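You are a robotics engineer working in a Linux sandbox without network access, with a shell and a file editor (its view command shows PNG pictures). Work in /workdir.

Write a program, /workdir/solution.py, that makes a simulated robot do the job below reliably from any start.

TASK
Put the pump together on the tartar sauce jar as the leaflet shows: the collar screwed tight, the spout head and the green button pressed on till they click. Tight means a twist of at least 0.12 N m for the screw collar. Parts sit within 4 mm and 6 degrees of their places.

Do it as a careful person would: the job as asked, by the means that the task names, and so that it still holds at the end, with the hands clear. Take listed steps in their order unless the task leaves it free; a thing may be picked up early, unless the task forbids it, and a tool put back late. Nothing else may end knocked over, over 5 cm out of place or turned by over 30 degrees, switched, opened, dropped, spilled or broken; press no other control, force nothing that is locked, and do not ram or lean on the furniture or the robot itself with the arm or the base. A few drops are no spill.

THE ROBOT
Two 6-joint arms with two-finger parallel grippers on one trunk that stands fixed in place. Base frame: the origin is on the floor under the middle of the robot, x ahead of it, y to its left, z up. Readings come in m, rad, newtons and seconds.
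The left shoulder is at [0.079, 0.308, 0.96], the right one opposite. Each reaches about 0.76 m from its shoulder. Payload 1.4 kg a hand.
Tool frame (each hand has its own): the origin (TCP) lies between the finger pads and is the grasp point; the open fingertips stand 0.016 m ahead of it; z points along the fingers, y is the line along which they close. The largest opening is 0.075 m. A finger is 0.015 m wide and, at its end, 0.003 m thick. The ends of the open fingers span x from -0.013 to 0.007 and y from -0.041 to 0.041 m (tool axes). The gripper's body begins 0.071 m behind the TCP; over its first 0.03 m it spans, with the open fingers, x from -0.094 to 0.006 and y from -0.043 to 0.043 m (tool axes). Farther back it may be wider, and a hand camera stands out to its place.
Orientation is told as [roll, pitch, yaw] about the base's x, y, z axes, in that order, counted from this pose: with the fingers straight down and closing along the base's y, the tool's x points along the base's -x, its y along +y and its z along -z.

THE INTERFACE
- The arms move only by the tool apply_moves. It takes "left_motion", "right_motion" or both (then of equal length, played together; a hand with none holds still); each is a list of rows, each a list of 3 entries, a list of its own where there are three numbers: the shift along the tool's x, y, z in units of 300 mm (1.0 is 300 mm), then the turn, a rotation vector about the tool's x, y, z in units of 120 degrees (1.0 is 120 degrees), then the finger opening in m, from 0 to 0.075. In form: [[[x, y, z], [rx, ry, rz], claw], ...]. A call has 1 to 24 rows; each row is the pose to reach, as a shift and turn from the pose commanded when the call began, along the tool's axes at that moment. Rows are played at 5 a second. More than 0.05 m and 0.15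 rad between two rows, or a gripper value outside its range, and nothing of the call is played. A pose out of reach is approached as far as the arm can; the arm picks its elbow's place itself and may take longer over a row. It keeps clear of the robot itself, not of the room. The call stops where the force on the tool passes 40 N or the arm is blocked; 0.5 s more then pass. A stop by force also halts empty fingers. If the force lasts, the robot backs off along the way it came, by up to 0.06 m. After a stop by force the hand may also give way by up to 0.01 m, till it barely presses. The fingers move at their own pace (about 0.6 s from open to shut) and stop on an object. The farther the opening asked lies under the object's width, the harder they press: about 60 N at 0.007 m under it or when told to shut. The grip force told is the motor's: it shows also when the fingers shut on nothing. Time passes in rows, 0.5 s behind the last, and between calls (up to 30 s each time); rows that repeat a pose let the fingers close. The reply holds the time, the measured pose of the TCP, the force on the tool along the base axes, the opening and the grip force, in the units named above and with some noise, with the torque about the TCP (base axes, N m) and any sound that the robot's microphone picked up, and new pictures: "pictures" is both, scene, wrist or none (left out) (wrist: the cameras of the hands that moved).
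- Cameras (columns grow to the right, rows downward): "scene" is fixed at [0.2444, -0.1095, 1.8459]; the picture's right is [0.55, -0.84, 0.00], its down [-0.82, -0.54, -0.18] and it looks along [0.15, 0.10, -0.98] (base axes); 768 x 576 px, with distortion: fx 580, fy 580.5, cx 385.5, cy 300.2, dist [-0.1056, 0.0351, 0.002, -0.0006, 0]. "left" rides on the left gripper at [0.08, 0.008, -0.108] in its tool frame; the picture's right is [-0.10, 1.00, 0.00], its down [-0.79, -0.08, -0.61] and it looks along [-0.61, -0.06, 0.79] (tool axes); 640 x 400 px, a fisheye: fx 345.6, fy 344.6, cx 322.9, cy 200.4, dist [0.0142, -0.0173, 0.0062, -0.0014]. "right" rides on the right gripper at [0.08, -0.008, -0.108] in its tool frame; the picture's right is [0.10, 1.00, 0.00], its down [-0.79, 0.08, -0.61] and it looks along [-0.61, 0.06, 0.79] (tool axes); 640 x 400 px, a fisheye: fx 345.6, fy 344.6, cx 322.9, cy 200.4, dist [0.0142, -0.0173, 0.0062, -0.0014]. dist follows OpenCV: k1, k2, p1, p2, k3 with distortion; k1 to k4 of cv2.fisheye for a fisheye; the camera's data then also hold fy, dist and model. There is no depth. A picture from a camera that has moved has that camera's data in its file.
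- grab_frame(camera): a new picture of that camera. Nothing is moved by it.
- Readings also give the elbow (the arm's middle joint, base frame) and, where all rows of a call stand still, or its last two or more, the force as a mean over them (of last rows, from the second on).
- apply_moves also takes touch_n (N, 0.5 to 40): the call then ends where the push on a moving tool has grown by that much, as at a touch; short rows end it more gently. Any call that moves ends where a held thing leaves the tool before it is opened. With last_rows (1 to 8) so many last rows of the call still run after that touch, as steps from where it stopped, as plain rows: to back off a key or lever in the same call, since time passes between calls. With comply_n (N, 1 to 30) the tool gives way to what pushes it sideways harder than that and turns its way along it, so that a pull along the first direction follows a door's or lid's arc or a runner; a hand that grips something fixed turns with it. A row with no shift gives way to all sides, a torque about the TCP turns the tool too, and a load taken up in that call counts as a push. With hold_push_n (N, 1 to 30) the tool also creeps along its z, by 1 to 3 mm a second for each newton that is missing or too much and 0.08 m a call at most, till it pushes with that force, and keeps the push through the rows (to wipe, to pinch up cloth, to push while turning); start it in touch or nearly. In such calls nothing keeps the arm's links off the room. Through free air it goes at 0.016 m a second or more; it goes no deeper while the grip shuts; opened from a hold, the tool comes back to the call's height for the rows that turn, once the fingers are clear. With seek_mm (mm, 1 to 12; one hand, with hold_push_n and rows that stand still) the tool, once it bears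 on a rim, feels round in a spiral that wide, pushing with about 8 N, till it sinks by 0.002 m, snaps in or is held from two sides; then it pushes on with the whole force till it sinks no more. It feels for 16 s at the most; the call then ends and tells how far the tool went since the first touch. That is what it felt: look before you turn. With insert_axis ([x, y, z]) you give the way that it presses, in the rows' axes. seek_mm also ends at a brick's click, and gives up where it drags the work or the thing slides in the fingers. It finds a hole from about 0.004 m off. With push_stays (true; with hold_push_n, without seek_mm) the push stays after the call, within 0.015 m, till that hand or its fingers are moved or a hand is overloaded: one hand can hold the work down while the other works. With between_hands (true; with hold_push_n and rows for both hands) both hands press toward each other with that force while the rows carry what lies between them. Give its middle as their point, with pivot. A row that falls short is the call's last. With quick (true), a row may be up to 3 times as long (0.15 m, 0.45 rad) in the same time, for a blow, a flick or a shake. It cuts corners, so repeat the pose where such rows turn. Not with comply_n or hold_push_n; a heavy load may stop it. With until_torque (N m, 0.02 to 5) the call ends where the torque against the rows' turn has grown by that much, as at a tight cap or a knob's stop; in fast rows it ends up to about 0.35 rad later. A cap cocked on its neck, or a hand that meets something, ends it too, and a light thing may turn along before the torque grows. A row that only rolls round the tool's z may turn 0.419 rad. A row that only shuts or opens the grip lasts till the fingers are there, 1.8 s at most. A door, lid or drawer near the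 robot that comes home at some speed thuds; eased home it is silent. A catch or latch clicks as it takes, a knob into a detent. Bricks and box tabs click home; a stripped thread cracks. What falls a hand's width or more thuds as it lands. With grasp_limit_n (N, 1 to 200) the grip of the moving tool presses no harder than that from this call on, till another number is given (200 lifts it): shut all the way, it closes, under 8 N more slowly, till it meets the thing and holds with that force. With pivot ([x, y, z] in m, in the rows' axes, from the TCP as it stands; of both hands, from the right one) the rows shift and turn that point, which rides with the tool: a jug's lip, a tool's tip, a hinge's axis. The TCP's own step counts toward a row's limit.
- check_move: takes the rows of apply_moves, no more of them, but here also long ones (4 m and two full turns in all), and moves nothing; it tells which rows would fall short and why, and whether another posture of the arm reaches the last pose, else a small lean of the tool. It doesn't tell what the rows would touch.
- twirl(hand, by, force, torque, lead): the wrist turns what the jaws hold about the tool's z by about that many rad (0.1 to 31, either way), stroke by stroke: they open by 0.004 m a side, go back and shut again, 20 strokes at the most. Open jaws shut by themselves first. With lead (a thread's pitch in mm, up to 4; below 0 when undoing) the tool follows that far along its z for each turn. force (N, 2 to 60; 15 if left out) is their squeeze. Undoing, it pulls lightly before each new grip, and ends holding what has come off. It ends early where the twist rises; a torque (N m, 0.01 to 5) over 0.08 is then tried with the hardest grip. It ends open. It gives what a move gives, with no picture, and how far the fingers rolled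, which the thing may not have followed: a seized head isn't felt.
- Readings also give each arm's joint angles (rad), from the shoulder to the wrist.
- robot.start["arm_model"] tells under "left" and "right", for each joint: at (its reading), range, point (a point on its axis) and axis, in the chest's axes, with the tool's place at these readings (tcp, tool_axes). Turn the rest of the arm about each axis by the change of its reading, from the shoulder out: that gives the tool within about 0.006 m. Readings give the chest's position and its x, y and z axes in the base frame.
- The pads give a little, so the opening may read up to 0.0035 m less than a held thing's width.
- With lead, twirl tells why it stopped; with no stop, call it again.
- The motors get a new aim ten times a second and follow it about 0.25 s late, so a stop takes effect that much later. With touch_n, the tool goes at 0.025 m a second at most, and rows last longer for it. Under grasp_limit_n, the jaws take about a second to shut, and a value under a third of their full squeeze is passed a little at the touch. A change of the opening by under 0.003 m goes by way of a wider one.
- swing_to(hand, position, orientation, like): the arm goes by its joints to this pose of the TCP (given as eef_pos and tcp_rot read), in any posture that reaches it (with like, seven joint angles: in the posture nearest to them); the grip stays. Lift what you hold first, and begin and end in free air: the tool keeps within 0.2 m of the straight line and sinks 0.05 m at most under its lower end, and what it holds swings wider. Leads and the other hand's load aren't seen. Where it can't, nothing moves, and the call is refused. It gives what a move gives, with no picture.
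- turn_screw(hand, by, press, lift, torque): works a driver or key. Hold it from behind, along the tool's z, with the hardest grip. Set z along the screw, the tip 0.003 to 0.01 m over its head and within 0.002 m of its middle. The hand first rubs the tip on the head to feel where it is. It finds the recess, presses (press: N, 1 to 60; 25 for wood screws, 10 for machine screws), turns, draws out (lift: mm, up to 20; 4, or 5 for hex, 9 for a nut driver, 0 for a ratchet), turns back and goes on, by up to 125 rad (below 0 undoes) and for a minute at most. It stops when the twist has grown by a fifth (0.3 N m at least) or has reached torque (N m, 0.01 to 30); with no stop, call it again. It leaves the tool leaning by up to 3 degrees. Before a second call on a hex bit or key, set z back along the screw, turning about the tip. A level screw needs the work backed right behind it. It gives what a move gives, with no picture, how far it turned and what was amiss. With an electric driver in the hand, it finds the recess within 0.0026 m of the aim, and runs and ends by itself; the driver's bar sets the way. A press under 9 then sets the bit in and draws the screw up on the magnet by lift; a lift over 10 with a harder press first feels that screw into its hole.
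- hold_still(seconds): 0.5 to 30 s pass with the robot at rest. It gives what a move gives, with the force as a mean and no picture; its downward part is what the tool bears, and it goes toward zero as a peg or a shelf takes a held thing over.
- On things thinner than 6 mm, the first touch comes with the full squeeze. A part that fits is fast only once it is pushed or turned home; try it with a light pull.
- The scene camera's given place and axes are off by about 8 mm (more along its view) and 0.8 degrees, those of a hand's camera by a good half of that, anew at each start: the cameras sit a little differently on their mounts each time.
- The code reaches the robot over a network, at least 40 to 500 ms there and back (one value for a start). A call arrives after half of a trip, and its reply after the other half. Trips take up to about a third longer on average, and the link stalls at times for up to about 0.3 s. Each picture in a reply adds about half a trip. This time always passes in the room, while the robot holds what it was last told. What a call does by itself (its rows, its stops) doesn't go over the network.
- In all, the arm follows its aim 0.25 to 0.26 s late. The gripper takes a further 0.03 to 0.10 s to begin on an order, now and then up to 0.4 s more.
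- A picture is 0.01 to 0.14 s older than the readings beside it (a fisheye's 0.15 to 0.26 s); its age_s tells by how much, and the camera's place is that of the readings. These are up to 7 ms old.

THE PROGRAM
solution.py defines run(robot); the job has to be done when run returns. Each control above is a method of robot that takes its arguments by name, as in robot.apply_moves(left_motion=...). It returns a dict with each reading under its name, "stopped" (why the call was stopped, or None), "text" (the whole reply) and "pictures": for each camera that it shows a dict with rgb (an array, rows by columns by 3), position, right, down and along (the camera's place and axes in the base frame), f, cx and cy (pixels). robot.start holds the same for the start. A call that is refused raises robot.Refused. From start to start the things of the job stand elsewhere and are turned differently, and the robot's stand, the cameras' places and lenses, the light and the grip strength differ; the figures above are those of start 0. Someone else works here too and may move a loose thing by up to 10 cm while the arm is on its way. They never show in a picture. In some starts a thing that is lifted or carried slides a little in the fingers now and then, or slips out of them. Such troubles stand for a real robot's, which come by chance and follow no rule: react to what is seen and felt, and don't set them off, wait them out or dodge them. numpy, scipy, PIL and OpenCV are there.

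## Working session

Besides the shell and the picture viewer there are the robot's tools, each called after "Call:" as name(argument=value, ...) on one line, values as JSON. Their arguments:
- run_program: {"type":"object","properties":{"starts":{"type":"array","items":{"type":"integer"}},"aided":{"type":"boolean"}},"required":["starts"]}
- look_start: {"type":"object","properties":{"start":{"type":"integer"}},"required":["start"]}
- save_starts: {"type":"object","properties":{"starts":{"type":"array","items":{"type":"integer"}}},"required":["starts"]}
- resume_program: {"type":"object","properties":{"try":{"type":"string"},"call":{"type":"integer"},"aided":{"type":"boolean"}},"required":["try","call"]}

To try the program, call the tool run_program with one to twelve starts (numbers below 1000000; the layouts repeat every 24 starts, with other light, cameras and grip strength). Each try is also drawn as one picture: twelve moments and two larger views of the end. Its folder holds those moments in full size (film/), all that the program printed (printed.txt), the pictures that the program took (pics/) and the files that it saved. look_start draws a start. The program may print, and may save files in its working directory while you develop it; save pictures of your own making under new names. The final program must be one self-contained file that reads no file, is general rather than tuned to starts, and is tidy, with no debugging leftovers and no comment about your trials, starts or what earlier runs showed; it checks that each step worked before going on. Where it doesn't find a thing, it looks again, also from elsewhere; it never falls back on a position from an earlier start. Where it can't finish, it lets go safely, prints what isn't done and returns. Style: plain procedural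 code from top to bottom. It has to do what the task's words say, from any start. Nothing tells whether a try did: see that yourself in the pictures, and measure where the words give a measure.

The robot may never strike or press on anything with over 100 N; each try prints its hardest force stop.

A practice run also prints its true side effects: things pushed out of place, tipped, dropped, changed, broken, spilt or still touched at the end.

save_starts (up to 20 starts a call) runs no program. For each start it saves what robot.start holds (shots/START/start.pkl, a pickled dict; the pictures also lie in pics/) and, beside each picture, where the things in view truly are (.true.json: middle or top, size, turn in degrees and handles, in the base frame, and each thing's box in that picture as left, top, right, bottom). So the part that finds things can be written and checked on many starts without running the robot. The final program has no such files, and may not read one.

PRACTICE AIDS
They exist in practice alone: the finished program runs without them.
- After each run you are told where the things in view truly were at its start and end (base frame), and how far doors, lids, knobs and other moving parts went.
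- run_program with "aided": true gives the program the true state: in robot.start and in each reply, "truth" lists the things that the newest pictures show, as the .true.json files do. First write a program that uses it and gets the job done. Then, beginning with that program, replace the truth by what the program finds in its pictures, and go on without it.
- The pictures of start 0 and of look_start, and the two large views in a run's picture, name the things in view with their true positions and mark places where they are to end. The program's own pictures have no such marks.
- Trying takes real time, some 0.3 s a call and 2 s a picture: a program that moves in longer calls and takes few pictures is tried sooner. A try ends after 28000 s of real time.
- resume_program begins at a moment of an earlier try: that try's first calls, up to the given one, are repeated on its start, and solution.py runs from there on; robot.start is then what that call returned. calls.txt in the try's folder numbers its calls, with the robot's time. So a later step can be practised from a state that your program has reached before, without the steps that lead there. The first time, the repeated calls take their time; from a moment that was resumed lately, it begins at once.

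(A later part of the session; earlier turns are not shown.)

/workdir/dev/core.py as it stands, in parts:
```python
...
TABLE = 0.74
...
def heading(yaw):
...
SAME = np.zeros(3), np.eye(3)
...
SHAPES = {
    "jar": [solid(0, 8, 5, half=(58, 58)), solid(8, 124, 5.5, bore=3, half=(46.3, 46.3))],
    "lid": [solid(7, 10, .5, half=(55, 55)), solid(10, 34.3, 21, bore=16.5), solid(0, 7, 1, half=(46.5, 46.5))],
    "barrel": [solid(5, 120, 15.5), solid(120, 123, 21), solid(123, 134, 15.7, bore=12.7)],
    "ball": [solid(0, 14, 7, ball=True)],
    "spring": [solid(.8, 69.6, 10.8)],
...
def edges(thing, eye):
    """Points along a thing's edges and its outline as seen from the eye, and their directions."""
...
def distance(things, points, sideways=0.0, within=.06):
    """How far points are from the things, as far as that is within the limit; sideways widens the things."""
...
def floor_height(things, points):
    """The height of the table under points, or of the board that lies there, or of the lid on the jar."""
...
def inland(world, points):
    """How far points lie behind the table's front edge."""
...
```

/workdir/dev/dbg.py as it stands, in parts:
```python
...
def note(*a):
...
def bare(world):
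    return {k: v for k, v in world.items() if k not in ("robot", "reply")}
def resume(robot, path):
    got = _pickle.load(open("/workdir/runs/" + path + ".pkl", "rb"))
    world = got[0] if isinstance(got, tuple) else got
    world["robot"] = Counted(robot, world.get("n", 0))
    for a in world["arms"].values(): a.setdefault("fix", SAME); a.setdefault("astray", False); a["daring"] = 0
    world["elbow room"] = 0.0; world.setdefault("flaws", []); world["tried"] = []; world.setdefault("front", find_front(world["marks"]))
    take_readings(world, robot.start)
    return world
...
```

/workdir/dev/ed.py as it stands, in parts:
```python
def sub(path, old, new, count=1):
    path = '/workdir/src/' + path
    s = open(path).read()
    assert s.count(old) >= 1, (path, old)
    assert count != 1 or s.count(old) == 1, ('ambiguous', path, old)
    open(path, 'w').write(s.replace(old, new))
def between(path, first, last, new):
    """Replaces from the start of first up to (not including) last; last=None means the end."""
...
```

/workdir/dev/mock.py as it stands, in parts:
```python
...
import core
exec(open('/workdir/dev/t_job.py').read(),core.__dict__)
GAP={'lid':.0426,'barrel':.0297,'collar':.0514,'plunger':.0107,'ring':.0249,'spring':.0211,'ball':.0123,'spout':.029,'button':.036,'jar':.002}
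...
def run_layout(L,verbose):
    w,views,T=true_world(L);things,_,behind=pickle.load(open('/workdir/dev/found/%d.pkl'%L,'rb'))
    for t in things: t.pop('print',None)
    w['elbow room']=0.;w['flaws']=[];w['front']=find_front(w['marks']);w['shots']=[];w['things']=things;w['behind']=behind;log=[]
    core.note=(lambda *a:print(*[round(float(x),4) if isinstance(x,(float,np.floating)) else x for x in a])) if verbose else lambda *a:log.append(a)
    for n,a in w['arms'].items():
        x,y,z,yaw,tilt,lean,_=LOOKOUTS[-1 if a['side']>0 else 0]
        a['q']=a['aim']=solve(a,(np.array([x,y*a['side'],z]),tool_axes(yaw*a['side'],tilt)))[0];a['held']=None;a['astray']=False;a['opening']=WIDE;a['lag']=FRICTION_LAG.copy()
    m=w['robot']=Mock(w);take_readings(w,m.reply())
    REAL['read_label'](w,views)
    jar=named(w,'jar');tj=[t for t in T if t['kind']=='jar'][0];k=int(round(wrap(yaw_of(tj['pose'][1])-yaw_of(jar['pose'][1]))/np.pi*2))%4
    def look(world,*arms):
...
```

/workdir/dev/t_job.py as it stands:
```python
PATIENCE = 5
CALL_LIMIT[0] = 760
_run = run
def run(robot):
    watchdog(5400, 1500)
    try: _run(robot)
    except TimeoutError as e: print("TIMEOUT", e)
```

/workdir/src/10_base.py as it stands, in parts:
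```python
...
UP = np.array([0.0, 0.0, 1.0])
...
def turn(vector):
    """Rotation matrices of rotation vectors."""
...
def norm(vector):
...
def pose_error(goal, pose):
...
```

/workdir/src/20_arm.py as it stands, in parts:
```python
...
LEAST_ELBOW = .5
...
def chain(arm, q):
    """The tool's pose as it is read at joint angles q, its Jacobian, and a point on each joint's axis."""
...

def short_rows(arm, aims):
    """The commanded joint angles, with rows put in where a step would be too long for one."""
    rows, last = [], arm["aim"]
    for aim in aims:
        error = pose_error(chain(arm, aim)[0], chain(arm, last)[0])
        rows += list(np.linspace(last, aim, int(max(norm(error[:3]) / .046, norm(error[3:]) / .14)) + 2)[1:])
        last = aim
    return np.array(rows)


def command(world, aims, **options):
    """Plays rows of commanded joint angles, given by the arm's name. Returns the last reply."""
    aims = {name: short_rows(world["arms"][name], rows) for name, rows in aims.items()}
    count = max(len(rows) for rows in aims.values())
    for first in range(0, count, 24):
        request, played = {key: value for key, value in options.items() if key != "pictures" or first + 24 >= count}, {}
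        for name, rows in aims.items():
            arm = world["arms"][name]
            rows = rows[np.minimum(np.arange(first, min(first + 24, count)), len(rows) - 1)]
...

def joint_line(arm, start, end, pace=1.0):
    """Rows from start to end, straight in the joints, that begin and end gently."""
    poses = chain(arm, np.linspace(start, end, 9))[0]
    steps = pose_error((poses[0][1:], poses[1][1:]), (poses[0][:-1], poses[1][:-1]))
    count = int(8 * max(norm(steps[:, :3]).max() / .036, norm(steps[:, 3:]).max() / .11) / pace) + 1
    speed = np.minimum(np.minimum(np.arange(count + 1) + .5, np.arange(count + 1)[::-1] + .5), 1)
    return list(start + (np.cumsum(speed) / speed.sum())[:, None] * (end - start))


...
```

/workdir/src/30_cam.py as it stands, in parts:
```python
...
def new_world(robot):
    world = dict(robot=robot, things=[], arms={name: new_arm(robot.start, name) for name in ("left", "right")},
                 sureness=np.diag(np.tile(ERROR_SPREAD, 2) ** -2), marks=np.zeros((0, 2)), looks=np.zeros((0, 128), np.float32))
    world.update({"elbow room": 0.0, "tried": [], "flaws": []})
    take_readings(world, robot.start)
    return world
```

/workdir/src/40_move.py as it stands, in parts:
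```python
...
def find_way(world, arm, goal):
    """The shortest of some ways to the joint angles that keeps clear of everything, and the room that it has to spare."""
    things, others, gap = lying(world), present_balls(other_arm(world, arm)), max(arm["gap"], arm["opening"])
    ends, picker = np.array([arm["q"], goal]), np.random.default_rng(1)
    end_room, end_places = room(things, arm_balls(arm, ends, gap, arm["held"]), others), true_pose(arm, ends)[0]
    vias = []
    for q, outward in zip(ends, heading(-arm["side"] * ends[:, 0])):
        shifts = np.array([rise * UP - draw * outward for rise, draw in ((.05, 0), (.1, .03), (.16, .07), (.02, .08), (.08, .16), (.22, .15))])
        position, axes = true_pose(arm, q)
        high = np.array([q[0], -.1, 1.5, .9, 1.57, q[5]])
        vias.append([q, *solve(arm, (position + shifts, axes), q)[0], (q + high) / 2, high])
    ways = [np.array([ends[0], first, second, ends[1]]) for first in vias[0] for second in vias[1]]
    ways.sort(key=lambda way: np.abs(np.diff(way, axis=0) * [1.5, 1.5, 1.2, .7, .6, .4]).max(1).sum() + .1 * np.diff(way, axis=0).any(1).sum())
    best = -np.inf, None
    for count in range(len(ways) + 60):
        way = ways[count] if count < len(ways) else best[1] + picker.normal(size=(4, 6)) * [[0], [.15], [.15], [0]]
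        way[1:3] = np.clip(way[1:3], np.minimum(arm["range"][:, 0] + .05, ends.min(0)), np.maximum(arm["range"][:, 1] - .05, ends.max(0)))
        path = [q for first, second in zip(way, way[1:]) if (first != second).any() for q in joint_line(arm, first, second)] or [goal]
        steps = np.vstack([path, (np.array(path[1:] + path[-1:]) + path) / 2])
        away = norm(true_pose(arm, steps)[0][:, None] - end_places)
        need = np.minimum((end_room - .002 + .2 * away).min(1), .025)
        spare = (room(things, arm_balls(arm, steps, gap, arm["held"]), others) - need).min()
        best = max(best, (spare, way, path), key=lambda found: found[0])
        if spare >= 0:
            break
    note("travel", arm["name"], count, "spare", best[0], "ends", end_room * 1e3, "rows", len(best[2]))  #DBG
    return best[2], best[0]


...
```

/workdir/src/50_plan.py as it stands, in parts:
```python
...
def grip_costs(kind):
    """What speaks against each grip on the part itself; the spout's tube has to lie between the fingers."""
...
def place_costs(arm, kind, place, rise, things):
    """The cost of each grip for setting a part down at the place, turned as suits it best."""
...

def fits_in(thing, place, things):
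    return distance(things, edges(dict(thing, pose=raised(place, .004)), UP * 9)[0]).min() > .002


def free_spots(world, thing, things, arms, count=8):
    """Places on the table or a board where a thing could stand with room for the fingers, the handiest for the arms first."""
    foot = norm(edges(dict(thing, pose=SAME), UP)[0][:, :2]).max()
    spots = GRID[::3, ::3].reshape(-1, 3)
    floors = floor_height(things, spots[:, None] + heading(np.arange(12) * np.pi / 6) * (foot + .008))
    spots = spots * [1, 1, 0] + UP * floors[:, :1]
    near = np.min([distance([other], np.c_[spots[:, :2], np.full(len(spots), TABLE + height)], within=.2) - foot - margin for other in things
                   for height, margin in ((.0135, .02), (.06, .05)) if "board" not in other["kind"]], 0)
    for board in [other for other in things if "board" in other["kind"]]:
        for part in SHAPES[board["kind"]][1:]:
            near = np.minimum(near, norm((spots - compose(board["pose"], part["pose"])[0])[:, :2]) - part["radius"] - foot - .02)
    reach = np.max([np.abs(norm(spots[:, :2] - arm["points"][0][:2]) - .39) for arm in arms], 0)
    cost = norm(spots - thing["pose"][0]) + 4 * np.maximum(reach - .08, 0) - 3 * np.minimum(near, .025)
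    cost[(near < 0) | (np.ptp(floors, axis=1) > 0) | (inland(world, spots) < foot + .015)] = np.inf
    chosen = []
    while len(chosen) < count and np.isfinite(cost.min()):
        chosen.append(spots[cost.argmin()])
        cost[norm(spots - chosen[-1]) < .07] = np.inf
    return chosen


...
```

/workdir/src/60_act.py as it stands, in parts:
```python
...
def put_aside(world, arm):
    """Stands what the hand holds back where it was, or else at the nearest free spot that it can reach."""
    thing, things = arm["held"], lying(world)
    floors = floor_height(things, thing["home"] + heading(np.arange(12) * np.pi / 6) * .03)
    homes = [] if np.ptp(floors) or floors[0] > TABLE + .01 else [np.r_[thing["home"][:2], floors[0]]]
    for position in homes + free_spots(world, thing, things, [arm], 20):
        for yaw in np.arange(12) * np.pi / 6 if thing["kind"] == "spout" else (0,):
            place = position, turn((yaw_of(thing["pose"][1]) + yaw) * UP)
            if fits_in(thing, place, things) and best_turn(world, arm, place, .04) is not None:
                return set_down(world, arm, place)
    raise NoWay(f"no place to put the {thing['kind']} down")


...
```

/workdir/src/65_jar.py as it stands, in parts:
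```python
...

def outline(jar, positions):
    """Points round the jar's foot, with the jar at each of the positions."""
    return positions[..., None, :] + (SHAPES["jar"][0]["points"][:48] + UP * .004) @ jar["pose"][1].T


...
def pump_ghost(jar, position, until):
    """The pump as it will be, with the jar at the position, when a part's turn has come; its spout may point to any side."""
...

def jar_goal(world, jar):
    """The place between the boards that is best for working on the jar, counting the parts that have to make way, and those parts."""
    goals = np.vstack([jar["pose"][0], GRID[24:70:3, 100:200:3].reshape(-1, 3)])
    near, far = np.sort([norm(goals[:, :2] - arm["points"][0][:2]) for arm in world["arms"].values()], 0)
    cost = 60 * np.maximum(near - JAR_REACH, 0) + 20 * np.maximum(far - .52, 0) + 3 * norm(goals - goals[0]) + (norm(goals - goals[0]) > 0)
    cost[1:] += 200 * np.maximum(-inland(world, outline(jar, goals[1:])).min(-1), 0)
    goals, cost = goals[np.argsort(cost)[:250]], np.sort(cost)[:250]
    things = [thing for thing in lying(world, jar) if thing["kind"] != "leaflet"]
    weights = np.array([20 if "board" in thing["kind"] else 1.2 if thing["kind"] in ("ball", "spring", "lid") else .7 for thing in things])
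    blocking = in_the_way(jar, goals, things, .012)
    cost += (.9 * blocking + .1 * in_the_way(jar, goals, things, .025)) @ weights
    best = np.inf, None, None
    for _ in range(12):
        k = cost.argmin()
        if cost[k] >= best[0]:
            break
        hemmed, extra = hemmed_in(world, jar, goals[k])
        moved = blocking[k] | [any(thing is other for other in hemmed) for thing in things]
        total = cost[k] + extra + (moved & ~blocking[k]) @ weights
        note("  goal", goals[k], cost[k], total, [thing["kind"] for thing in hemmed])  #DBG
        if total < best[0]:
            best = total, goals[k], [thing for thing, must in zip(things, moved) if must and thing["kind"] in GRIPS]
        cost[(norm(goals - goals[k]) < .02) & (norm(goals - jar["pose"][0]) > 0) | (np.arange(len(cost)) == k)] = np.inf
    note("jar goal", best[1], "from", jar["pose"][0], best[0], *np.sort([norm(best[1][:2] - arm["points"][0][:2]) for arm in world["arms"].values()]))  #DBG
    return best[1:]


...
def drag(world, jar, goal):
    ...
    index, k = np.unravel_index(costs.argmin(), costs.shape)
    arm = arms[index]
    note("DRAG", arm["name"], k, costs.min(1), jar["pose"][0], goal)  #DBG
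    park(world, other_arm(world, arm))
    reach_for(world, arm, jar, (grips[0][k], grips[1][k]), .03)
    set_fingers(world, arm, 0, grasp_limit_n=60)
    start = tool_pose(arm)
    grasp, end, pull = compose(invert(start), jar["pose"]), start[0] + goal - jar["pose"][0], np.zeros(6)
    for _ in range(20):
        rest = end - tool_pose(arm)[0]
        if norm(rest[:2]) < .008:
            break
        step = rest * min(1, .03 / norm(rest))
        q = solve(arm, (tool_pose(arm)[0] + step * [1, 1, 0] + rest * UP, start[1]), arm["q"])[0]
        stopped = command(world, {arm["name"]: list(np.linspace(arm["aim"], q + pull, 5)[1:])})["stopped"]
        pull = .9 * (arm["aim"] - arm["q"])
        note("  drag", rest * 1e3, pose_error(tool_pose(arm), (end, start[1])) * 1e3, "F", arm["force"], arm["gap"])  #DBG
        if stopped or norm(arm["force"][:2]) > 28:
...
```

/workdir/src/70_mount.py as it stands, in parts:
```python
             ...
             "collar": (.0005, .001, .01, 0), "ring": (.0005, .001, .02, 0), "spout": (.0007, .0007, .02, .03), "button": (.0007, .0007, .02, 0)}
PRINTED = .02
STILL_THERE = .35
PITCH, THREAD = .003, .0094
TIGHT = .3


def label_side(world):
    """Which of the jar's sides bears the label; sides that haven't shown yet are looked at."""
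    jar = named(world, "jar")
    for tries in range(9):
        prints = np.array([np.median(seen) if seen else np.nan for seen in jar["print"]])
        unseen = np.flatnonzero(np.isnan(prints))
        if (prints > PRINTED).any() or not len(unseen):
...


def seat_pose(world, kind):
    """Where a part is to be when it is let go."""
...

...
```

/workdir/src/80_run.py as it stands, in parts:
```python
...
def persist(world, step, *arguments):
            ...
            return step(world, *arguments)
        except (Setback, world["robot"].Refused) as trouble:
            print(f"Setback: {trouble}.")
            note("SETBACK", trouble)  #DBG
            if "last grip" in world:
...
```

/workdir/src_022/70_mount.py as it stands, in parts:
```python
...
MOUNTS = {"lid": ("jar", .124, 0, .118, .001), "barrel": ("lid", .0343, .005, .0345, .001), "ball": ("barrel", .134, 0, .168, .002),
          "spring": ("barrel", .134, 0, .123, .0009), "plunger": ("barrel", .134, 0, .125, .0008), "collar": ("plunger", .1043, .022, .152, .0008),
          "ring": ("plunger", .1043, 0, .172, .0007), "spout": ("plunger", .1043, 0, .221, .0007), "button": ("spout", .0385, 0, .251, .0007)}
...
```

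```bash
cd /workdir; cat > /tmp/e4.py <<'EOF'
import sys; sys.path.insert(0,'/workdir/dev')
from ed import *
A='20_arm.py'
between(A,'def short_rows(','def command(','''def row_count(arm, start, end, shift, angle):
    """How many rows of at most that shift and angle a move takes that is straight in the joints."""
    poses = chain(arm, np.linspace(start, end, 9))[0]
    steps = pose_error((poses[0][1:], poses[1][1:]), (poses[0][:-1], poses[1][:-1]))
    return 1 + (8 * np.maximum(norm(steps[..., :3]) / shift, norm(steps[..., 3:]) / angle).max(0)).astype(int)


def short_rows(arm, aims):
    """The commanded joint angles, with rows put in where a step would be too long for one."""
    aims = np.vstack([arm["aim"], aims])
    counts = row_count(arm, aims[:-1], aims[1:], .047, .142)
    return np.vstack([np.linspace(start, end, count + 1)[1:] for start, end, count in zip(aims, aims[1:], counts)])


''')
between(A,'def joint_line(','    speed =','''def joint_line(arm, start, end):
    """Rows from start to end, straight in the joints, that begin and end gently."""
    count = row_count(arm, start, end, .036, .11)
''')
J='65_jar.py'
sub(J,'''def jar_goal(world, jar):''','''def spout_cost(world, jar, goal):
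    """How awkward it would be to press the spout on with the jar at goal."""
    seat = goal + UP * MOUNTS["spout"][3], jar["pose"][1] @ turn(UP * label_side(world) * np.pi / 2)
    things = [thing for thing in world["things"] if thing["kind"] == "leaflet"] + pump_ghost(jar, goal, "spout")
    return min((place_costs(arm, "spout", seat, .036, things) + grip_costs("spout")).min() for arm in world["arms"].values())


def jar_goal(world, jar):''')
sub(J,'''        total = cost[k] + extra + (moved & ~blocking[k]) @ weights
''','''        total = cost[k] + extra + (moved & ~blocking[k]) @ weights + np.clip(spout_cost(world, jar, goals[k]) - 2.2, 0, 20)
''')
sub(J,'for _ in range(12):\n        k = cost','for _ in range(20):\n        k = cost')
T='70_mount.py'
s=open('/workdir/src/'+T).read()
i=s.index('def label_side(');k=s.index('def seat_pose(')
block=s[i:k];open('/workdir/src/'+T,'w').write((s[:i]+s[k:]).replace('PRINTED = .02\n',''))
sub(J,'def outline(jar','PRINTED = .02\n\n\n'+block+'def outline(jar')
EOF
python3 /tmp/e4.py; grep -n "joint_line(.*,.*,.*,.*)" src/*.py | cut -c1-150; dev/build.sh dev/t_job.py; cd dev;  (timeout 570 python3 mock.py 3 11 15 10 5 4 12 > /tmp/m1.txt 2>&1 &) ; timeout 200 python3 mock.py 19 -v > /tmp/m19.txt 2>&1; grep -n "goal\|FETCH" /tmp/m19.txt | cut -c1-150; grep -B9 -m1 SETBACK /tmp/m19.txt | cut -c1-200; tail -4 /tmp/m19.txt; timeout 300 python3 mock.py 2 14 17 18 ; cat /tmp/m1.txt
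```

```text
1:  goal [0.45 0.09 0.74] 2.2968 2.2968 []
2:jar goal [0.45 0.09 0.74] from [0.65 0.08 0.74] 2.2968 0.4423 0.5487
18:  goal [0.45 0.09 0.74] 0.5764 0.5764 []
19:jar goal [0.45 0.09 0.74] from [0.45 0.09 0.74] 0.5764 0.4419 0.5488
21:FETCH lid 0.8819 left shift inf
44:FETCH barrel 0.5647 left shift inf
72:FETCH ball 1.9346 right shift inf
93:FETCH spring 1.0735 left shift inf
118:FETCH plunger 1.993 right shift inf
144:FETCH collar 1.9785 right shift inf
187:FETCH ring 1.5781 left shift inf
215:FETCH ring 2.1217 right shift inf
240:FETCH spout inf left shift 10.6774
254:FETCH spout 7.4518 right shift 7.7748
283:FETCH button 1.5939 right shift inf
323:    goal [] drags [] clear []
  File "/workdir/dev/core.py", line 1565, in views_of
    views.append(new_view(world, "scene", world["robot"].grab_frame(camera="scene")["pictures"]["scene"]))
                                          ^^^^^^^^^^^^^^^^^^^^^^^^^
AttributeError: 'Mock' object has no attribute 'grab_frame'
 got [ 177.47 -566.69  493.89 -300.2   229.75  231.64]
  settled 3 [ 278.17  337.73  -29.99  449.27 -105.69 1671.3 ]
reached button [ -308.12  -244.94    69.79  -701.77   124.85 -1387.06] F [0. 0. 0.]
gripped button 0 [ -308.12  -244.94    69.79  -701.77   124.85 -1387.06] F [0. 0. 0.]
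Setback: the fingers missed the button.
SETBACK the fingers missed the button
travel right 0 spare 0.01 ends [35. 35.] rows 20
L 19 CRASH sim 628 calls 235 pics 73 cpu 29
    goal [] drags [] clear []
    
L 2 OK sim 607 calls 231 pics 77 cpu 32
    goal [([0.45, 0.08], 0.45, 0.54)] drags [('left', 0.2)] clear []
     lid:l1.0 barrel:l0.6 ball:l0.8 spring:l1.1 plunger:r2.0 collar:l1.3 ring:l1.8 ring:r2.0 spout:linf>4.1 spout:r3.1 button:l2.6
L 14 OK sim 537 calls 206 pics 73 cpu 32
    goal [([0.46, -0.11], 0.44, 0.57)] drags [] clear []
     lid:l1.7 barrel:r1.1 ball:r2.2 spring:r1.4 plunger:r1.2 collar:r1.1 ring:r1.2 ring:r1.2 spout:r2.5 button:r1.2
L 17 OK sim 654 calls 256 pics 81 cpu 45
    goal [([0.4, 0.02], 0.44, 0.46)] drags [('left', 0.6)] clear [('button', 0.4), ('ball', 0.7), ('spring', 0.8)]
     lid:l1.0 barrel:l1.2 ball:l0.7 spring:r1.1 plunger:r1.4 collar:r1.2 ring:r1.7 ring:r1.4 spout:r2.9 button:l0.7
L 18 OK sim 605 calls 235 pics 77 cpu 39
    goal [([0.4, 0.0], 0.45, 0.46)] drags [('left', 0.1)] clear []
     lid:l0.9 barrel:l0.5 ball:l0.7 spring:l3.2 plunger:r1.3 collar:r1.2 ring:r2.1 ring:l1.9 spout:linf>2.8 spout:r2.4 button:r2.1
L 3 OK sim 674 calls 258 pics 81 cpu 27
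    goal [([0.44, 0.05], 0.45, 0.51)] drags [('left', 0.6)] clear [('ring', 0.2), ('button', 0.3), ('spout', 1.0)]
     lid:l1.5 barrel:l0.5 ball:l0.7 spring:l1.0 plunger:r1.7 collar:r1.9 ring:r2.7 ring:l1.4 spout:r4.0 button:l0.8
L 11 OK sim 632 calls 237 pics 79 cpu 34
    goal [([0.44, 0.04], 0.46, 0.51)] drags [('left', 0.6)] clear [('ball', 2.2)]
     lid:l0.9 barrel:l0.6 ball:l1.0 spring:l1.1 plunger:r1.7 collar:r2.2 ring:r1.7 ring:r1.7 spout:r4.3 button:l1.0
L 15 OK sim 605 calls 227 pics 77 cpu 42
    goal [([0.4, 0.02], 0.44, 0.46)] drags [('left', 0.1)] clear [('ball', 0.7)]
     lid:l1.2 barrel:l0.6 ball:l0.8 spring:l1.0 plunger:r1.4 collar:r1.3 ring:r1.4 ring:r1.5 spout:r3.8 button:r1.5
L 10 OK sim 560 calls 209 pics 73 cpu 31
    goal [([0.44, 0.1], 0.43, 0.55)] drags [] clear []
     lid:l1.6 barrel:l0.4 ball:l1.4 spring:l0.9 plunger:l1.9 collar:r2.2 ring:l1.5 ring:l1.2 spout:l3.3 button:r1.7
L 5 OK sim 529 calls 203 pics 73 cpu 23
    goal [([0.44, 0.07], 0.45, 0.53)] drags [] clear []
     lid:l1.1 barrel:l0.6 ball:l0.9 spring:l1.6 plunger:r1.9 collar:r3.2 ring:r2.7 ring:r6.0 spout:r2.8 button:r2.1
```

```bash
cd /workdir/dev; sed -n 236,300p /tmp/m19.txt | cut -c1-190 | grep -v "^measure"; timeout 100 python3 a1c.py 19 button lid,barrel,ball,spring,plunger,collar,ring,spout,jar | cut -c1-200 | head -40
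```

```text
SEAT ring 0.3 [ 0.  0.  0.  0.  0. -0.] height 182.7
grip spout [inf inf] [  0. -60.]
grip spout [ inf 3.47] [330.  42.]
FETCH spout inf left shift 10.6774
travel right 4 spare 0.001 ends [17.27 33.68] rows 19
sight spout right score 0.3 100 moved [0. 0. 0. 0. 0. 0.] view [0. 0. 0. 0. 0. 0.] []
    nudge [-1.62 -2.22 -7.26 -1.7  12.24 -2.  ] ask [ 0.   11.15  0.    0.   12.26  0.  ] got [ 0.   11.15  0.   -0.   12.26  0.  ]
  settled 1 [ 0.05 -0.12 -0.01  8.64  1.56  5.12]
reached spout [-0.08  0.21  1.05 -8.64 -1.56 -5.12] F [0. 0. 0.]
gripped spout 0.029 [-0.08  0.21  1.05 -8.64 -1.56 -5.12] F [0. 0. 0.]
travel right 0 spare 0.01 ends [35. 35.] rows 11
sight spout right score 0.3 100 moved [0. 0. 0. 0. 0. 0.] view [0. 0. 0. 0. 0. 0.] []
    nudge [-0.91 -0.66 -3.04  3.84  4.17 -0.86] ask [ 0.  7.  0.  0.  3. -6.] got [-0.  7.  0. -0.  3. -6.]
  settled 1 [ 0.06 -1.25 -0.03  2.7   1.28 -5.52]
set down spout [-1.39  1.96 -3.26  0.66  4.82  5.54] [0. 0. 0.]
grip spout [ inf 7.45] [  0. -45.]
grip spout [ inf 1.17] [180.   0.]
FETCH spout 7.4518 right shift 7.7748
travel right 3 spare 0.0096 ends [32.   34.56] rows 23
sight spout right score 0.3 100 moved [0. 0. 0. 0. 0. 0.] view [0. 0. 0. 0. 0. 0.] []
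    nudge [-2.09  1.29 -6.93 -0.86 21.03  5.46] ask [  0.    12.79   0.     0.   -10.65 -10.85] got [  0.    12.79  -0.    -0.   -10.65 -10.85]
  settled 1 [ 0.11  0.68 -0.6  -9.7   1.13 -0.64]
reached spout [-0.12 -0.76  1.66  9.7  -1.13  0.64] F [0. 0. 0.]
gripped spout 0.029 [-0.12 -0.76  1.66  9.7  -1.13  0.64] F [0. 0. 0.]
CHECKPOINT spout_taken call 198 t 508.2 cpu 26.6638
travel left 0 spare 0.01 ends [35. 35.] rows 15
travel right 2 spare 0.002 ends [35.  23.1] rows 24
watch left -0.8 0.2 0.41 6.9268
travel left 0 spare 0.01 ends [35. 35.] rows 14
line up spout 0 [ -1.44   1.22 -16.98  12.27  -4.25   2.14] height 22.4974
    nudge [-1.23  1.58 -2.49 -0.79  3.23  2.16] ask [  0.     0.     0.     0.   -15.33   0.  ] got [  0.    -0.     0.    -0.   -15.33  -0.  ]
  settled 1 [ 0.09  0.1  -0.35 -8.08 -9.53 -2.11]
line up spout 1 [ 0.18  0.26 -0.35 -8.07 -9.54 -2.11] height 5.8723
dipped spout [ -0.07  -0.06 -13.9  -15.8   23.2    1.81] F [0. 0. 0.]
travel left 0 spare 0.01 ends [35. 35.] rows 14
HEARD 536.8 ['heard: click']
  press 5 [ -6.78   4.65 -14.14  13.46  58.88  15.89] F [0. 0. 0.] [0.  0.  0.5] 0.029
HEARD 538.3 ['heard: click']
  unloaded [ -6.29   4.09 -14.66  12.65  61.22  15.43] F [0. 0. 0.] height 200.4791
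watch left -0.6 0.2 0.41 6.4652
travel left 1 spare 0.0012 ends [35. 35.] rows 18
SEAT spout 0.3 [0. 0. 0. 0. 0. 0.] height 215.0
grip button [ inf 1.59] [345.  42.]
FETCH button 1.5939 right shift inf
travel right 11 spare 0.01 ends [25.88 35.  ] rows 36
sight button right score 0.3 100 moved [0. 0. 0. 0. 0. 0.] view [0. 0. 0. 0. 0. 0.] []
    nudge [  237.06   128.22   207.37   575.32 -1031.41  -298.75] ask [ 100.   -100.      0.     -9.51    0.      0.  ] got [-229.51 -147.12 1000.38  397.59  502.61  270.94]
    nudge [  479.1    301.23    -2.38  1187.8  -1999.07  -284.47] ask [ 100. -100. -100.    0.    0.    0.] got [-381.88  -47.81 -187.18  137.07   60.26  981.21]
    nudge [  489.24   333.49    28.63  1072.56 -1456.02   926.51] ask [ 100. -100. -100.  100. -100.    0.] got [ -41.04  -78.62 -548.88    0.   -249.49  320.22]
    nudge [ 332.77  347.78   79.26  544.43 -834.13 1667.85] ask [ 100. -100. -100.    0. -100.    0.]Traceback (most recent call last):
  File "/workdir/dev/mock.py", line 78, in run_layout
    core.persist(w,core.mount,kind,core.PARTS[:i+1].count(kind))
    ~~~~~~~~~~~~^^^^^^^^^^^^^^^^^^^^^^^^^^^^^^^^^^^^^^^^^^^^^^^^
  File "/workdir/dev/core.py", line 2263, in persist
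    recover(world, step is mount and attempt % 2)
    ~~~~~~~^^^^^^^^^^^^^^^^^^^^^^^^^^^^^^^^^^^^^^
  File "/workdir/dev/core.py", line 2248, in recover
    find_again(world, thing)
    ~~~~~~~~~~^^^^^^^^^^^^^^
  File "/workdir/dev/core.py", line 2234, in find_again
    search(world, kind, thing)
leaflet [0.76 0.09 0.74] 3 0
pump board [0.51 0.32 0.74] -2 0
spout board [ 0.51 -0.17  0.74] 1 0
jar [0.65 0.08 0.74] 76 0
lid [0.53 0.32 0.75] 6 0
ring [ 0.34 -0.1   0.74] -7 0
ring [ 0.38 -0.06  0.75] 90 26
button [ 0.64 -0.12  0.75] 9 0
spout [ 0.68 -0.23  0.74] 70 0
spring [0.34 0.07 0.74] 16 0
barrel [0.4  0.36 0.75] 92 0
plunger [ 0.58 -0.1   0.75] 40 0
collar [ 0.48 -0.17  0.75] 49 0
ball [0.4  0.02 0.74] 0 0
left rise 0
   tilt 55 315:0.35/-8
   tilt 70 285:0.64/-49 300:0.91/-49 315:0.98/-49 330:0.90/-49 345:0.61/-49
left rise 0.045
   tilt 55 315:0.35/35
   tilt 70 285:0.72/-4 300:0.97/-4 315:1.03/-4 330:0.95/-11 345:0.69/-12
right rise 0
   tilt 30 0:0.77/2 15:0.77/2 30:0.67/2 45:0.25/2 330:0.26/2 345:0.67/2
   tilt 36 0:1.06/2 15:1.06/2 30:0.98/2 45:0.79/2 330:0.79/2 345:0.98/2
   tilt 42 0:1.27/2 15:1.27/2 30:1.19/2 45:1.02/2 60:0.65/2 315:0.65/2 330:1.02/2 345:1.19/2
   tilt 55 0:1.57/-16 15:1.58/-16 30:1.50/-17 45:1.33/-16 60:1.02/-16 315:1.01/-8 330:1.33/-16 345:1.50/-16
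   tilt 70 0:1.77/-49 15:1.77/-49 30:1.69/-49 45:1.53/-49 60:1.25/-49 75:0.37/-49 300:0.25/-49 315:1.24/-49 330:1.53/-49 345:1.69/-49
right rise 0.045
   tilt 30 0:0.68/35 15:0.68/35 30:0.55/35 345:0.56/35
   tilt 36 0:1.02/35 15:1.02/35 30:0.93/35 45:0.72/35 330:0.72/35 345:0.93/35
   tilt 42 0:1.24/35 15:1.24/35 30:1.16/35 45:0.98/35 60:0.56/35 315:0.55/35 330:0.97/35 345:1.16/35
   tilt 55 0:1.57/29 15:1.57/29 30:1.50/18 45:1.32/29 60:1.00/29 315:0.99/35 330:1.32/29 345:1.49/29
   tilt 70 0:1.80/-12 15:1.80/-12 30:1.73/-12 45:1.56/-12 60:1.27/-12 75:0.42/-11 300:0.25/-4 315:1.26/-4 330:1.56/-11 345:1.72/-12
```

```bash
cd /workdir; cat > /tmp/e5.py <<'EOF'
import sys; sys.path.insert(0,'/workdir/dev')
from ed import *
P='50_plan.py'
between(P,'def fits_in(','def free_spots(','''def fits_in(world, thing, place, things):
    """Whether a thing would stand free at the place, with all of its foot on one floor."""
    points = edges(dict(thing, pose=place), UP * 9)[0]
    feet = points[points[:, 2] < place[0][2] + .006, None] + heading(np.arange(4) * np.pi / 2) * .01
    return distance(things, points + UP * .012).min() > .009 and np.ptp(floor_height(things, feet)) == 0 and inland(world, feet).min() > .005


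''')
sub(P,'''    foot = norm(edges(dict(thing, pose=SAME), UP)[0][:, :2]).max()
''','''    foot = norm(SHAPES[thing["kind"]][0]["half"]) + SHAPES[thing["kind"]][0]["radius"]
''')
sub(P,'* (foot + .008))','* (foot + .011))')
sub(P,'< foot + .015)]','< foot + .017)]')
sub(P,'fits_in(thing, place, things):\n                best','fits_in(world, thing, place, things):\n                best')
C='60_act.py'
sub(C,'''    floors = floor_height(things, thing["home"] + heading(np.arange(12) * np.pi / 6) * .03)
    homes = [] if np.ptp(floors) or floors[0] > TABLE + .01 else [np.r_[thing["home"][:2], floors[0]]]
    for position in homes + free_spots(world, thing, things, [arm], 20):''','''    home = np.r_[thing["home"][:2], floor_height(things, thing["home"])]
    for position in [home] * int(home[2] < TABLE + .01) + free_spots(world, thing, things, [arm], 20):''')
sub(C,'fits_in(thing, place, things)','fits_in(world, thing, place, things)')
EOF
python3 /tmp/e5.py; dev/build.sh dev/t_job.py; cd dev; cat > m19.py <<'EOF'
import mock,core,numpy as np
from core import *
real=core.go_along
def ga(world,arm,path,*a,**k):
    r=real(world,arm,path,*a,**k);m=world['robot']
    d=np.abs(m.aim[arm['name']]-arm['aim']).max()
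    if d>.005: print('DESYNC',np.round(m.aim[arm['name']],2),np.round(arm['aim'],2),'path',np.round(np.array(path)[::3],2))
    return r
core.go_along=ga
mock.run_layout(19,False)
EOF
(timeout 500 python3 mock.py 1 2 16 18 22 20 7 3 > /tmp/m1.txt 2>&1 &) ; timeout 200 python3 m19.py 2>&1 | head -40; timeout 300 python3 mock.py 6 8 12 13 21; cat /tmp/m1.txt
```

```text
L 19 OK sim 618 calls 235 pics 77 cpu 39
    goal [([0.45, 0.09], 0.44, 0.55)] drags [('left', 0.8)] clear []
     lid:l0.9 barrel:l0.6 ball:r1.9 spring:l1.1 plunger:r2.0 collar:r2.0 ring:l1.6 ring:r2.1 spout:linf>5.2 spout:l2.1 button:r1.6
L 6 OK sim 655 calls 253 pics 81 cpu 41
    goal [([0.4, -0.09], 0.4, 0.52)] drags [('right', 0.6)] clear [('barrel', 0.0), ('ring', 2.5), ('button', 0.3)]
     lid:l1.5 barrel:r0.3 ball:l1.3 spring:r0.9 plunger:r1.1 collar:r1.0 ring:r1.3 ring:r1.2 spout:r2.0 button:r0.6
L 8 OK sim 613 calls 241 pics 79 cpu 51
    goal [([0.41, -0.02], 0.45, 0.48)] drags [('left', 0.8)] clear [('spring', 0.8), ('lid', 0.9)]
     lid:l1.0 barrel:l0.8 ball:l0.8 spring:r1.1 plunger:r1.3 collar:r2.8 ring:r1.4 ring:r2.0 spout:r2.0 button:r2.8
L 12 CRASH sim 28 calls 13 pics 2 cpu 11
    goal [([0.44, 0.05], 0.45, 0.52)] drags [] clear [('ring', 0.2)]
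    
L 13 CRASH sim 83 calls 30 pics 6 cpu 14
    goal [([0.42, 0.04], 0.45, 0.5)] drags [] clear [('barrel', 0.0), ('button', 0.4)]
    
L 21 OK sim 630 calls 232 pics 77 cpu 57
    goal [([0.4, -0.01], 0.45, 0.46)] drags [('right', 0.7)] clear [('lid', 0.9)]
     lid:l0.9 barrel:l0.6 ball:r1.4 spring:l1.1 plunger:r1.1 collar:r1.4 ring:l4.8 ring:r2.6 spout:r2.4 button:r0.7
L 1 OK sim 639 calls 234 pics 77 cpu 59
    goal [([0.42, -0.03], 0.45, 0.49)] drags [('right', 0.7)] clear []
     lid:l1.1 barrel:r0.7 ball:r0.7 spring:r1.1 plunger:r1.2 collar:r1.1 ring:r3.9 ring:r1.3 spout:linf>1.8 spout:r1.4 button:r1.3
L 2 OK sim 608 calls 232 pics 77 cpu 32
    goal [([0.45, 0.08], 0.45, 0.54)] drags [('left', 0.2)] clear []
     lid:l1.0 barrel:l0.6 ball:l0.8 spring:l1.1 plunger:r2.0 collar:l1.3 ring:l1.8 ring:r2.0 spout:linf>2.8 spout:l1.4 button:l2.6
L 16 OK sim 602 calls 224 pics 77 cpu 43
    goal [([0.44, -0.06], 0.45, 0.52)] drags [('right', 0.1)] clear []
     lid:l1.2 barrel:l1.1 ball:r0.8 spring:r1.1 plunger:r1.2 collar:r1.1 ring:r1.4 ring:l1.8 spout:linf>2.3 spout:r2.0 button:r0.8
L 18 OK sim 602 calls 233 pics 77 cpu 44
    goal [([0.4, 0.0], 0.45, 0.46)] drags [('left', 0.1)] clear []
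     lid:l0.9 barrel:l0.5 ball:l0.7 spring:l3.2 plunger:r1.3 collar:r1.2 ring:r2.1 ring:l1.9 spout:linf>2.7 spout:r2.4 button:r2.1
L 12 OK sim 637 calls 240 pics 79 cpu 50
    goal [([0.44, 0.05], 0.45, 0.52)] drags [('left', 0.6)] clear [('ring', 0.2), ('ball', 0.9)]
     lid:l0.9 barrel:l0.6 ball:l1.0 spring:l1.1 plunger:r1.7 collar:r1.7 ring:l1.3 ring:l1.4 spout:r3.0 button:r1.6Traceback (most recent call last):
  File "/workdir/dev/mock.py", line 76, in run_layout
    core.persist(w,core.bring_jar)
    ~~~~~~~~~~~~^^^^^^^^^^^^^^^^^^
  File "/workdir/dev/core.py", line 2267, in persist
    return step(world, *arguments)
  File "/workdir/dev/core.py", line 1925, in bring_jar
    clear_way(world, jar, goal, parts)
    ~~~~~~~~~^^^^^^^^^^^^^^^^^^^^^^^^^
  File "/workdir/dev/core.py", line 1871, in clear_way
    if not move_away(world, thing, ghosts + pump_ghost(jar, goal, thing["kind"])) and in_the_way(jar, goal[None], [thing], .006).any():
           ~~~~~~~~~^^^^^^^^^^^^^^^^^^^^^^^^^^^^^^^^^^^^^^^^^^^^^^^^^^^^^^^^^^^^^
  File "/workdir/dev/core.py", line 1749, in move_away
    cost, arm, grip, place = plan_shift(world, thing, pick_costs(world, thing, lying(world, thing)), lying(world, thing) + ghosts)
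                             ~~~~~~~~~~^^^^^^^^^^^^^^^^^^^^^^^^^^^^^^^^^^^^^^^^^^^^^^^^^^^^^^^^^^^^^^^^^^^^^^^^^^^^^^^^^^^^^^^^^^^
  File "/workdir/dev/core.py", line 1535, in plan_shift
    if cost < best[0] and fits_in(world, thing, place, things):
                          ~~~~~~~^^^^^^^^^^^^^^^^^^^^^^^^^^^^^
  File "/workdir/dev/core.py", line 1500, in fits_in
    return distance(things, points + UP * .012).min() > .009 and np.ptp(floor_height(things, feet)) == 0 and inland(world, feet).min() > .005
                                                                 ~~~~~~^^^^^^^^^^^^^^^^^^^^^^^^^^^^
    return _methods._ptp(a, axis=axis, out=out, **kwargs)
           ~~~~~~~~~~~~~^^^^^^^^^^^^^^^^^^^^^^^^^^^^^^^^^
    umr_maximum(a, axis, None, out, keepdims),
    ~~~~~~~~~~~^^^^^^^^^^^^^^^^^^^^^^^^^^^^^^
ValueError: zero-size array to reduction operation maximum which has no identity
Traceback (most recent call last):
  File "/workdir/dev/mock.py", line 76, in run_layout
    core.persist(w,core.bring_jar)
    ~~~~~~~~~~~~^^^^^^^^^^^^^^^^^^
  File "/workdir/dev/core.py", line 2267, in persist
    return step(world, *arguments)
  File "/workdir/dev/core.py", line 1925, in bring_jar
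    clear_way(world, jar, goal, parts)
    ~~~~~~~~~^^^^^^^^^^^^^^^^^^^^^^^^^
  File "/workdir/dev/core.py", line 1871, in clear_way
    if not move_away(world, thing, ghosts + pump_ghost(jar, goal, thing["kind"])) and in_the_way(jar, goal[None], [thing], .006).any():
           ~~~~~~~~~^^^^^^^^^^^^^^^^^^^^^^^^^^^^^^^^^^^^^^^^^^^^^^^^^^^^^^^^^^^^^
  File "/workdir/dev/core.py", line 1749, in move_away
    cost, arm, grip, place = plan_shift(world, thing, pick_costs(world, thing, lying(world, thing)), lying(world, thing) + ghosts)
                             ~~~~~~~~~~^^^^^^^^^^^^^^^^^^^^^^^^^^^^^^^^^^^^^^^^^^^^^^^^^^^^^^^^^^^^^^^^^^^^^^^^^^^^^^^^^^^^^^^^^^^
  File "/workdir/dev/core.py", line 1535, in plan_shift
    if cost < best[0] and fits_in(world, thing, place, things):
                          ~~~~~~~^^^^^^^^^^^^^^^^^^^^^^^^^^^^^
  File "/workdir/dev/core.py", line 1500, in fits_in
    return distance(things, points + UP * .012).min() > .009 and np.ptp(floor_height(things, feet)) == 0 and inland(world, feet).min() > .005
                                                                 ~~~~~~^^^^^^^^^^^^^^^^^^^^^^^^^^^^
ValueError: zero-size array to reduction operation maximum which has no identity
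```

```bash
cd /workdir; cat > /tmp/e6.py <<'EOF'
import sys; sys.path.insert(0,'/workdir/dev')
from ed import *
sub('50_plan.py','points[:, 2] < place[0][2] + .006, None]','points[:, 2] < points[:, 2].min() + .004, None]')
M='40_move.py'
sub(M,'''    best = -np.inf, None
    for count in range(len(ways) + 60):''','''    lowest, highest = arm["range"][:, 0] + .07, arm["range"][:, 1] - .07
    lowest[2], best = LEAST_ELBOW + .25, (-np.inf, None)
    for count in range(len(ways) + 60):''')
sub(M,'''np.minimum(arm["range"][:, 0] + .05, ends.min(0)), np.maximum(arm["range"][:, 1] - .05, ends.max(0)))''','''np.minimum(lowest, ends.min(0)), np.maximum(highest, ends.max(0)))''')
R='80_run.py'
sub(R,'''        except (Setback, world["robot"].Refused) as trouble:
            print(f"Setback: {trouble}.")
            note("SETBACK", trouble)  #DBG''','''        except world["troubles"] as trouble:
            print(f"Setback: {trouble}.")
            note("SETBACK", trouble, "" if isinstance(trouble, Setback) else __import__("traceback").format_exc())  #DBG''')
sub(R,'''            except (Setback, world["robot"].Refused) as trouble:''','''            except world["troubles"] as trouble:''')
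sub('30_cam.py','''"tried": [], "flaws": []}''','''"tried": [], "flaws": [], "troubles": (Setback, robot.Refused, ValueError, StopIteration, cv2.error)}''')
EOF
python3 /tmp/e6.py; python3 - <<'EOF'
p='/workdir/dev/dbg.py';s=open(p).read()
s=s.replace('if k not in ("robot", "reply")}','if k not in ("robot", "reply", "troubles")}').replace('world["tried"] = [];','world["tried"] = []; world["troubles"] = (Setback, robot.Refused);')
open(p,'w').write(s)
p='/workdir/dev/mock.py';s=open(p).read()
s=s.replace("w['flaws']=[];","w['flaws']=[];w['troubles']=(core.Setback,);")
open(p,'w').write(s)
EOF
dev/build.sh dev/t_job.py; cd dev; (timeout 400 python3 mock.py 12 15 17 20 22 > /tmp/m1.txt 2>&1 &) ; timeout 400 python3 mock.py 13 14 19 21 23 2>&1 | grep -v "^    "; sleep 30; grep -v "^    " /tmp/m1.txt
```

```text
L 13 OK sim 675 calls 259 pics 83 cpu 48
L 14 OK sim 543 calls 208 pics 73 cpu 33
L 19 OK sim 613 calls 234 pics 77 cpu 34
L 21 OK sim 631 calls 233 pics 77 cpu 63
L 23 OK sim 598 calls 228 pics 77 cpu 42
L 12 OK sim 635 calls 239 pics 79 cpu 49
L 15 OK sim 590 calls 223 pics 77 cpu 40
L 17 OK sim 650 calls 254 pics 81 cpu 44
L 20 OK sim 628 calls 236 pics 77 cpu 69
L 22 OK sim 619 calls 233 pics 77 cpu 33

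L 7 OK sim 638 calls 238 pics 77 cpu 48
L 3 OK sim 710 calls 274 pics 83 cpu 36
```

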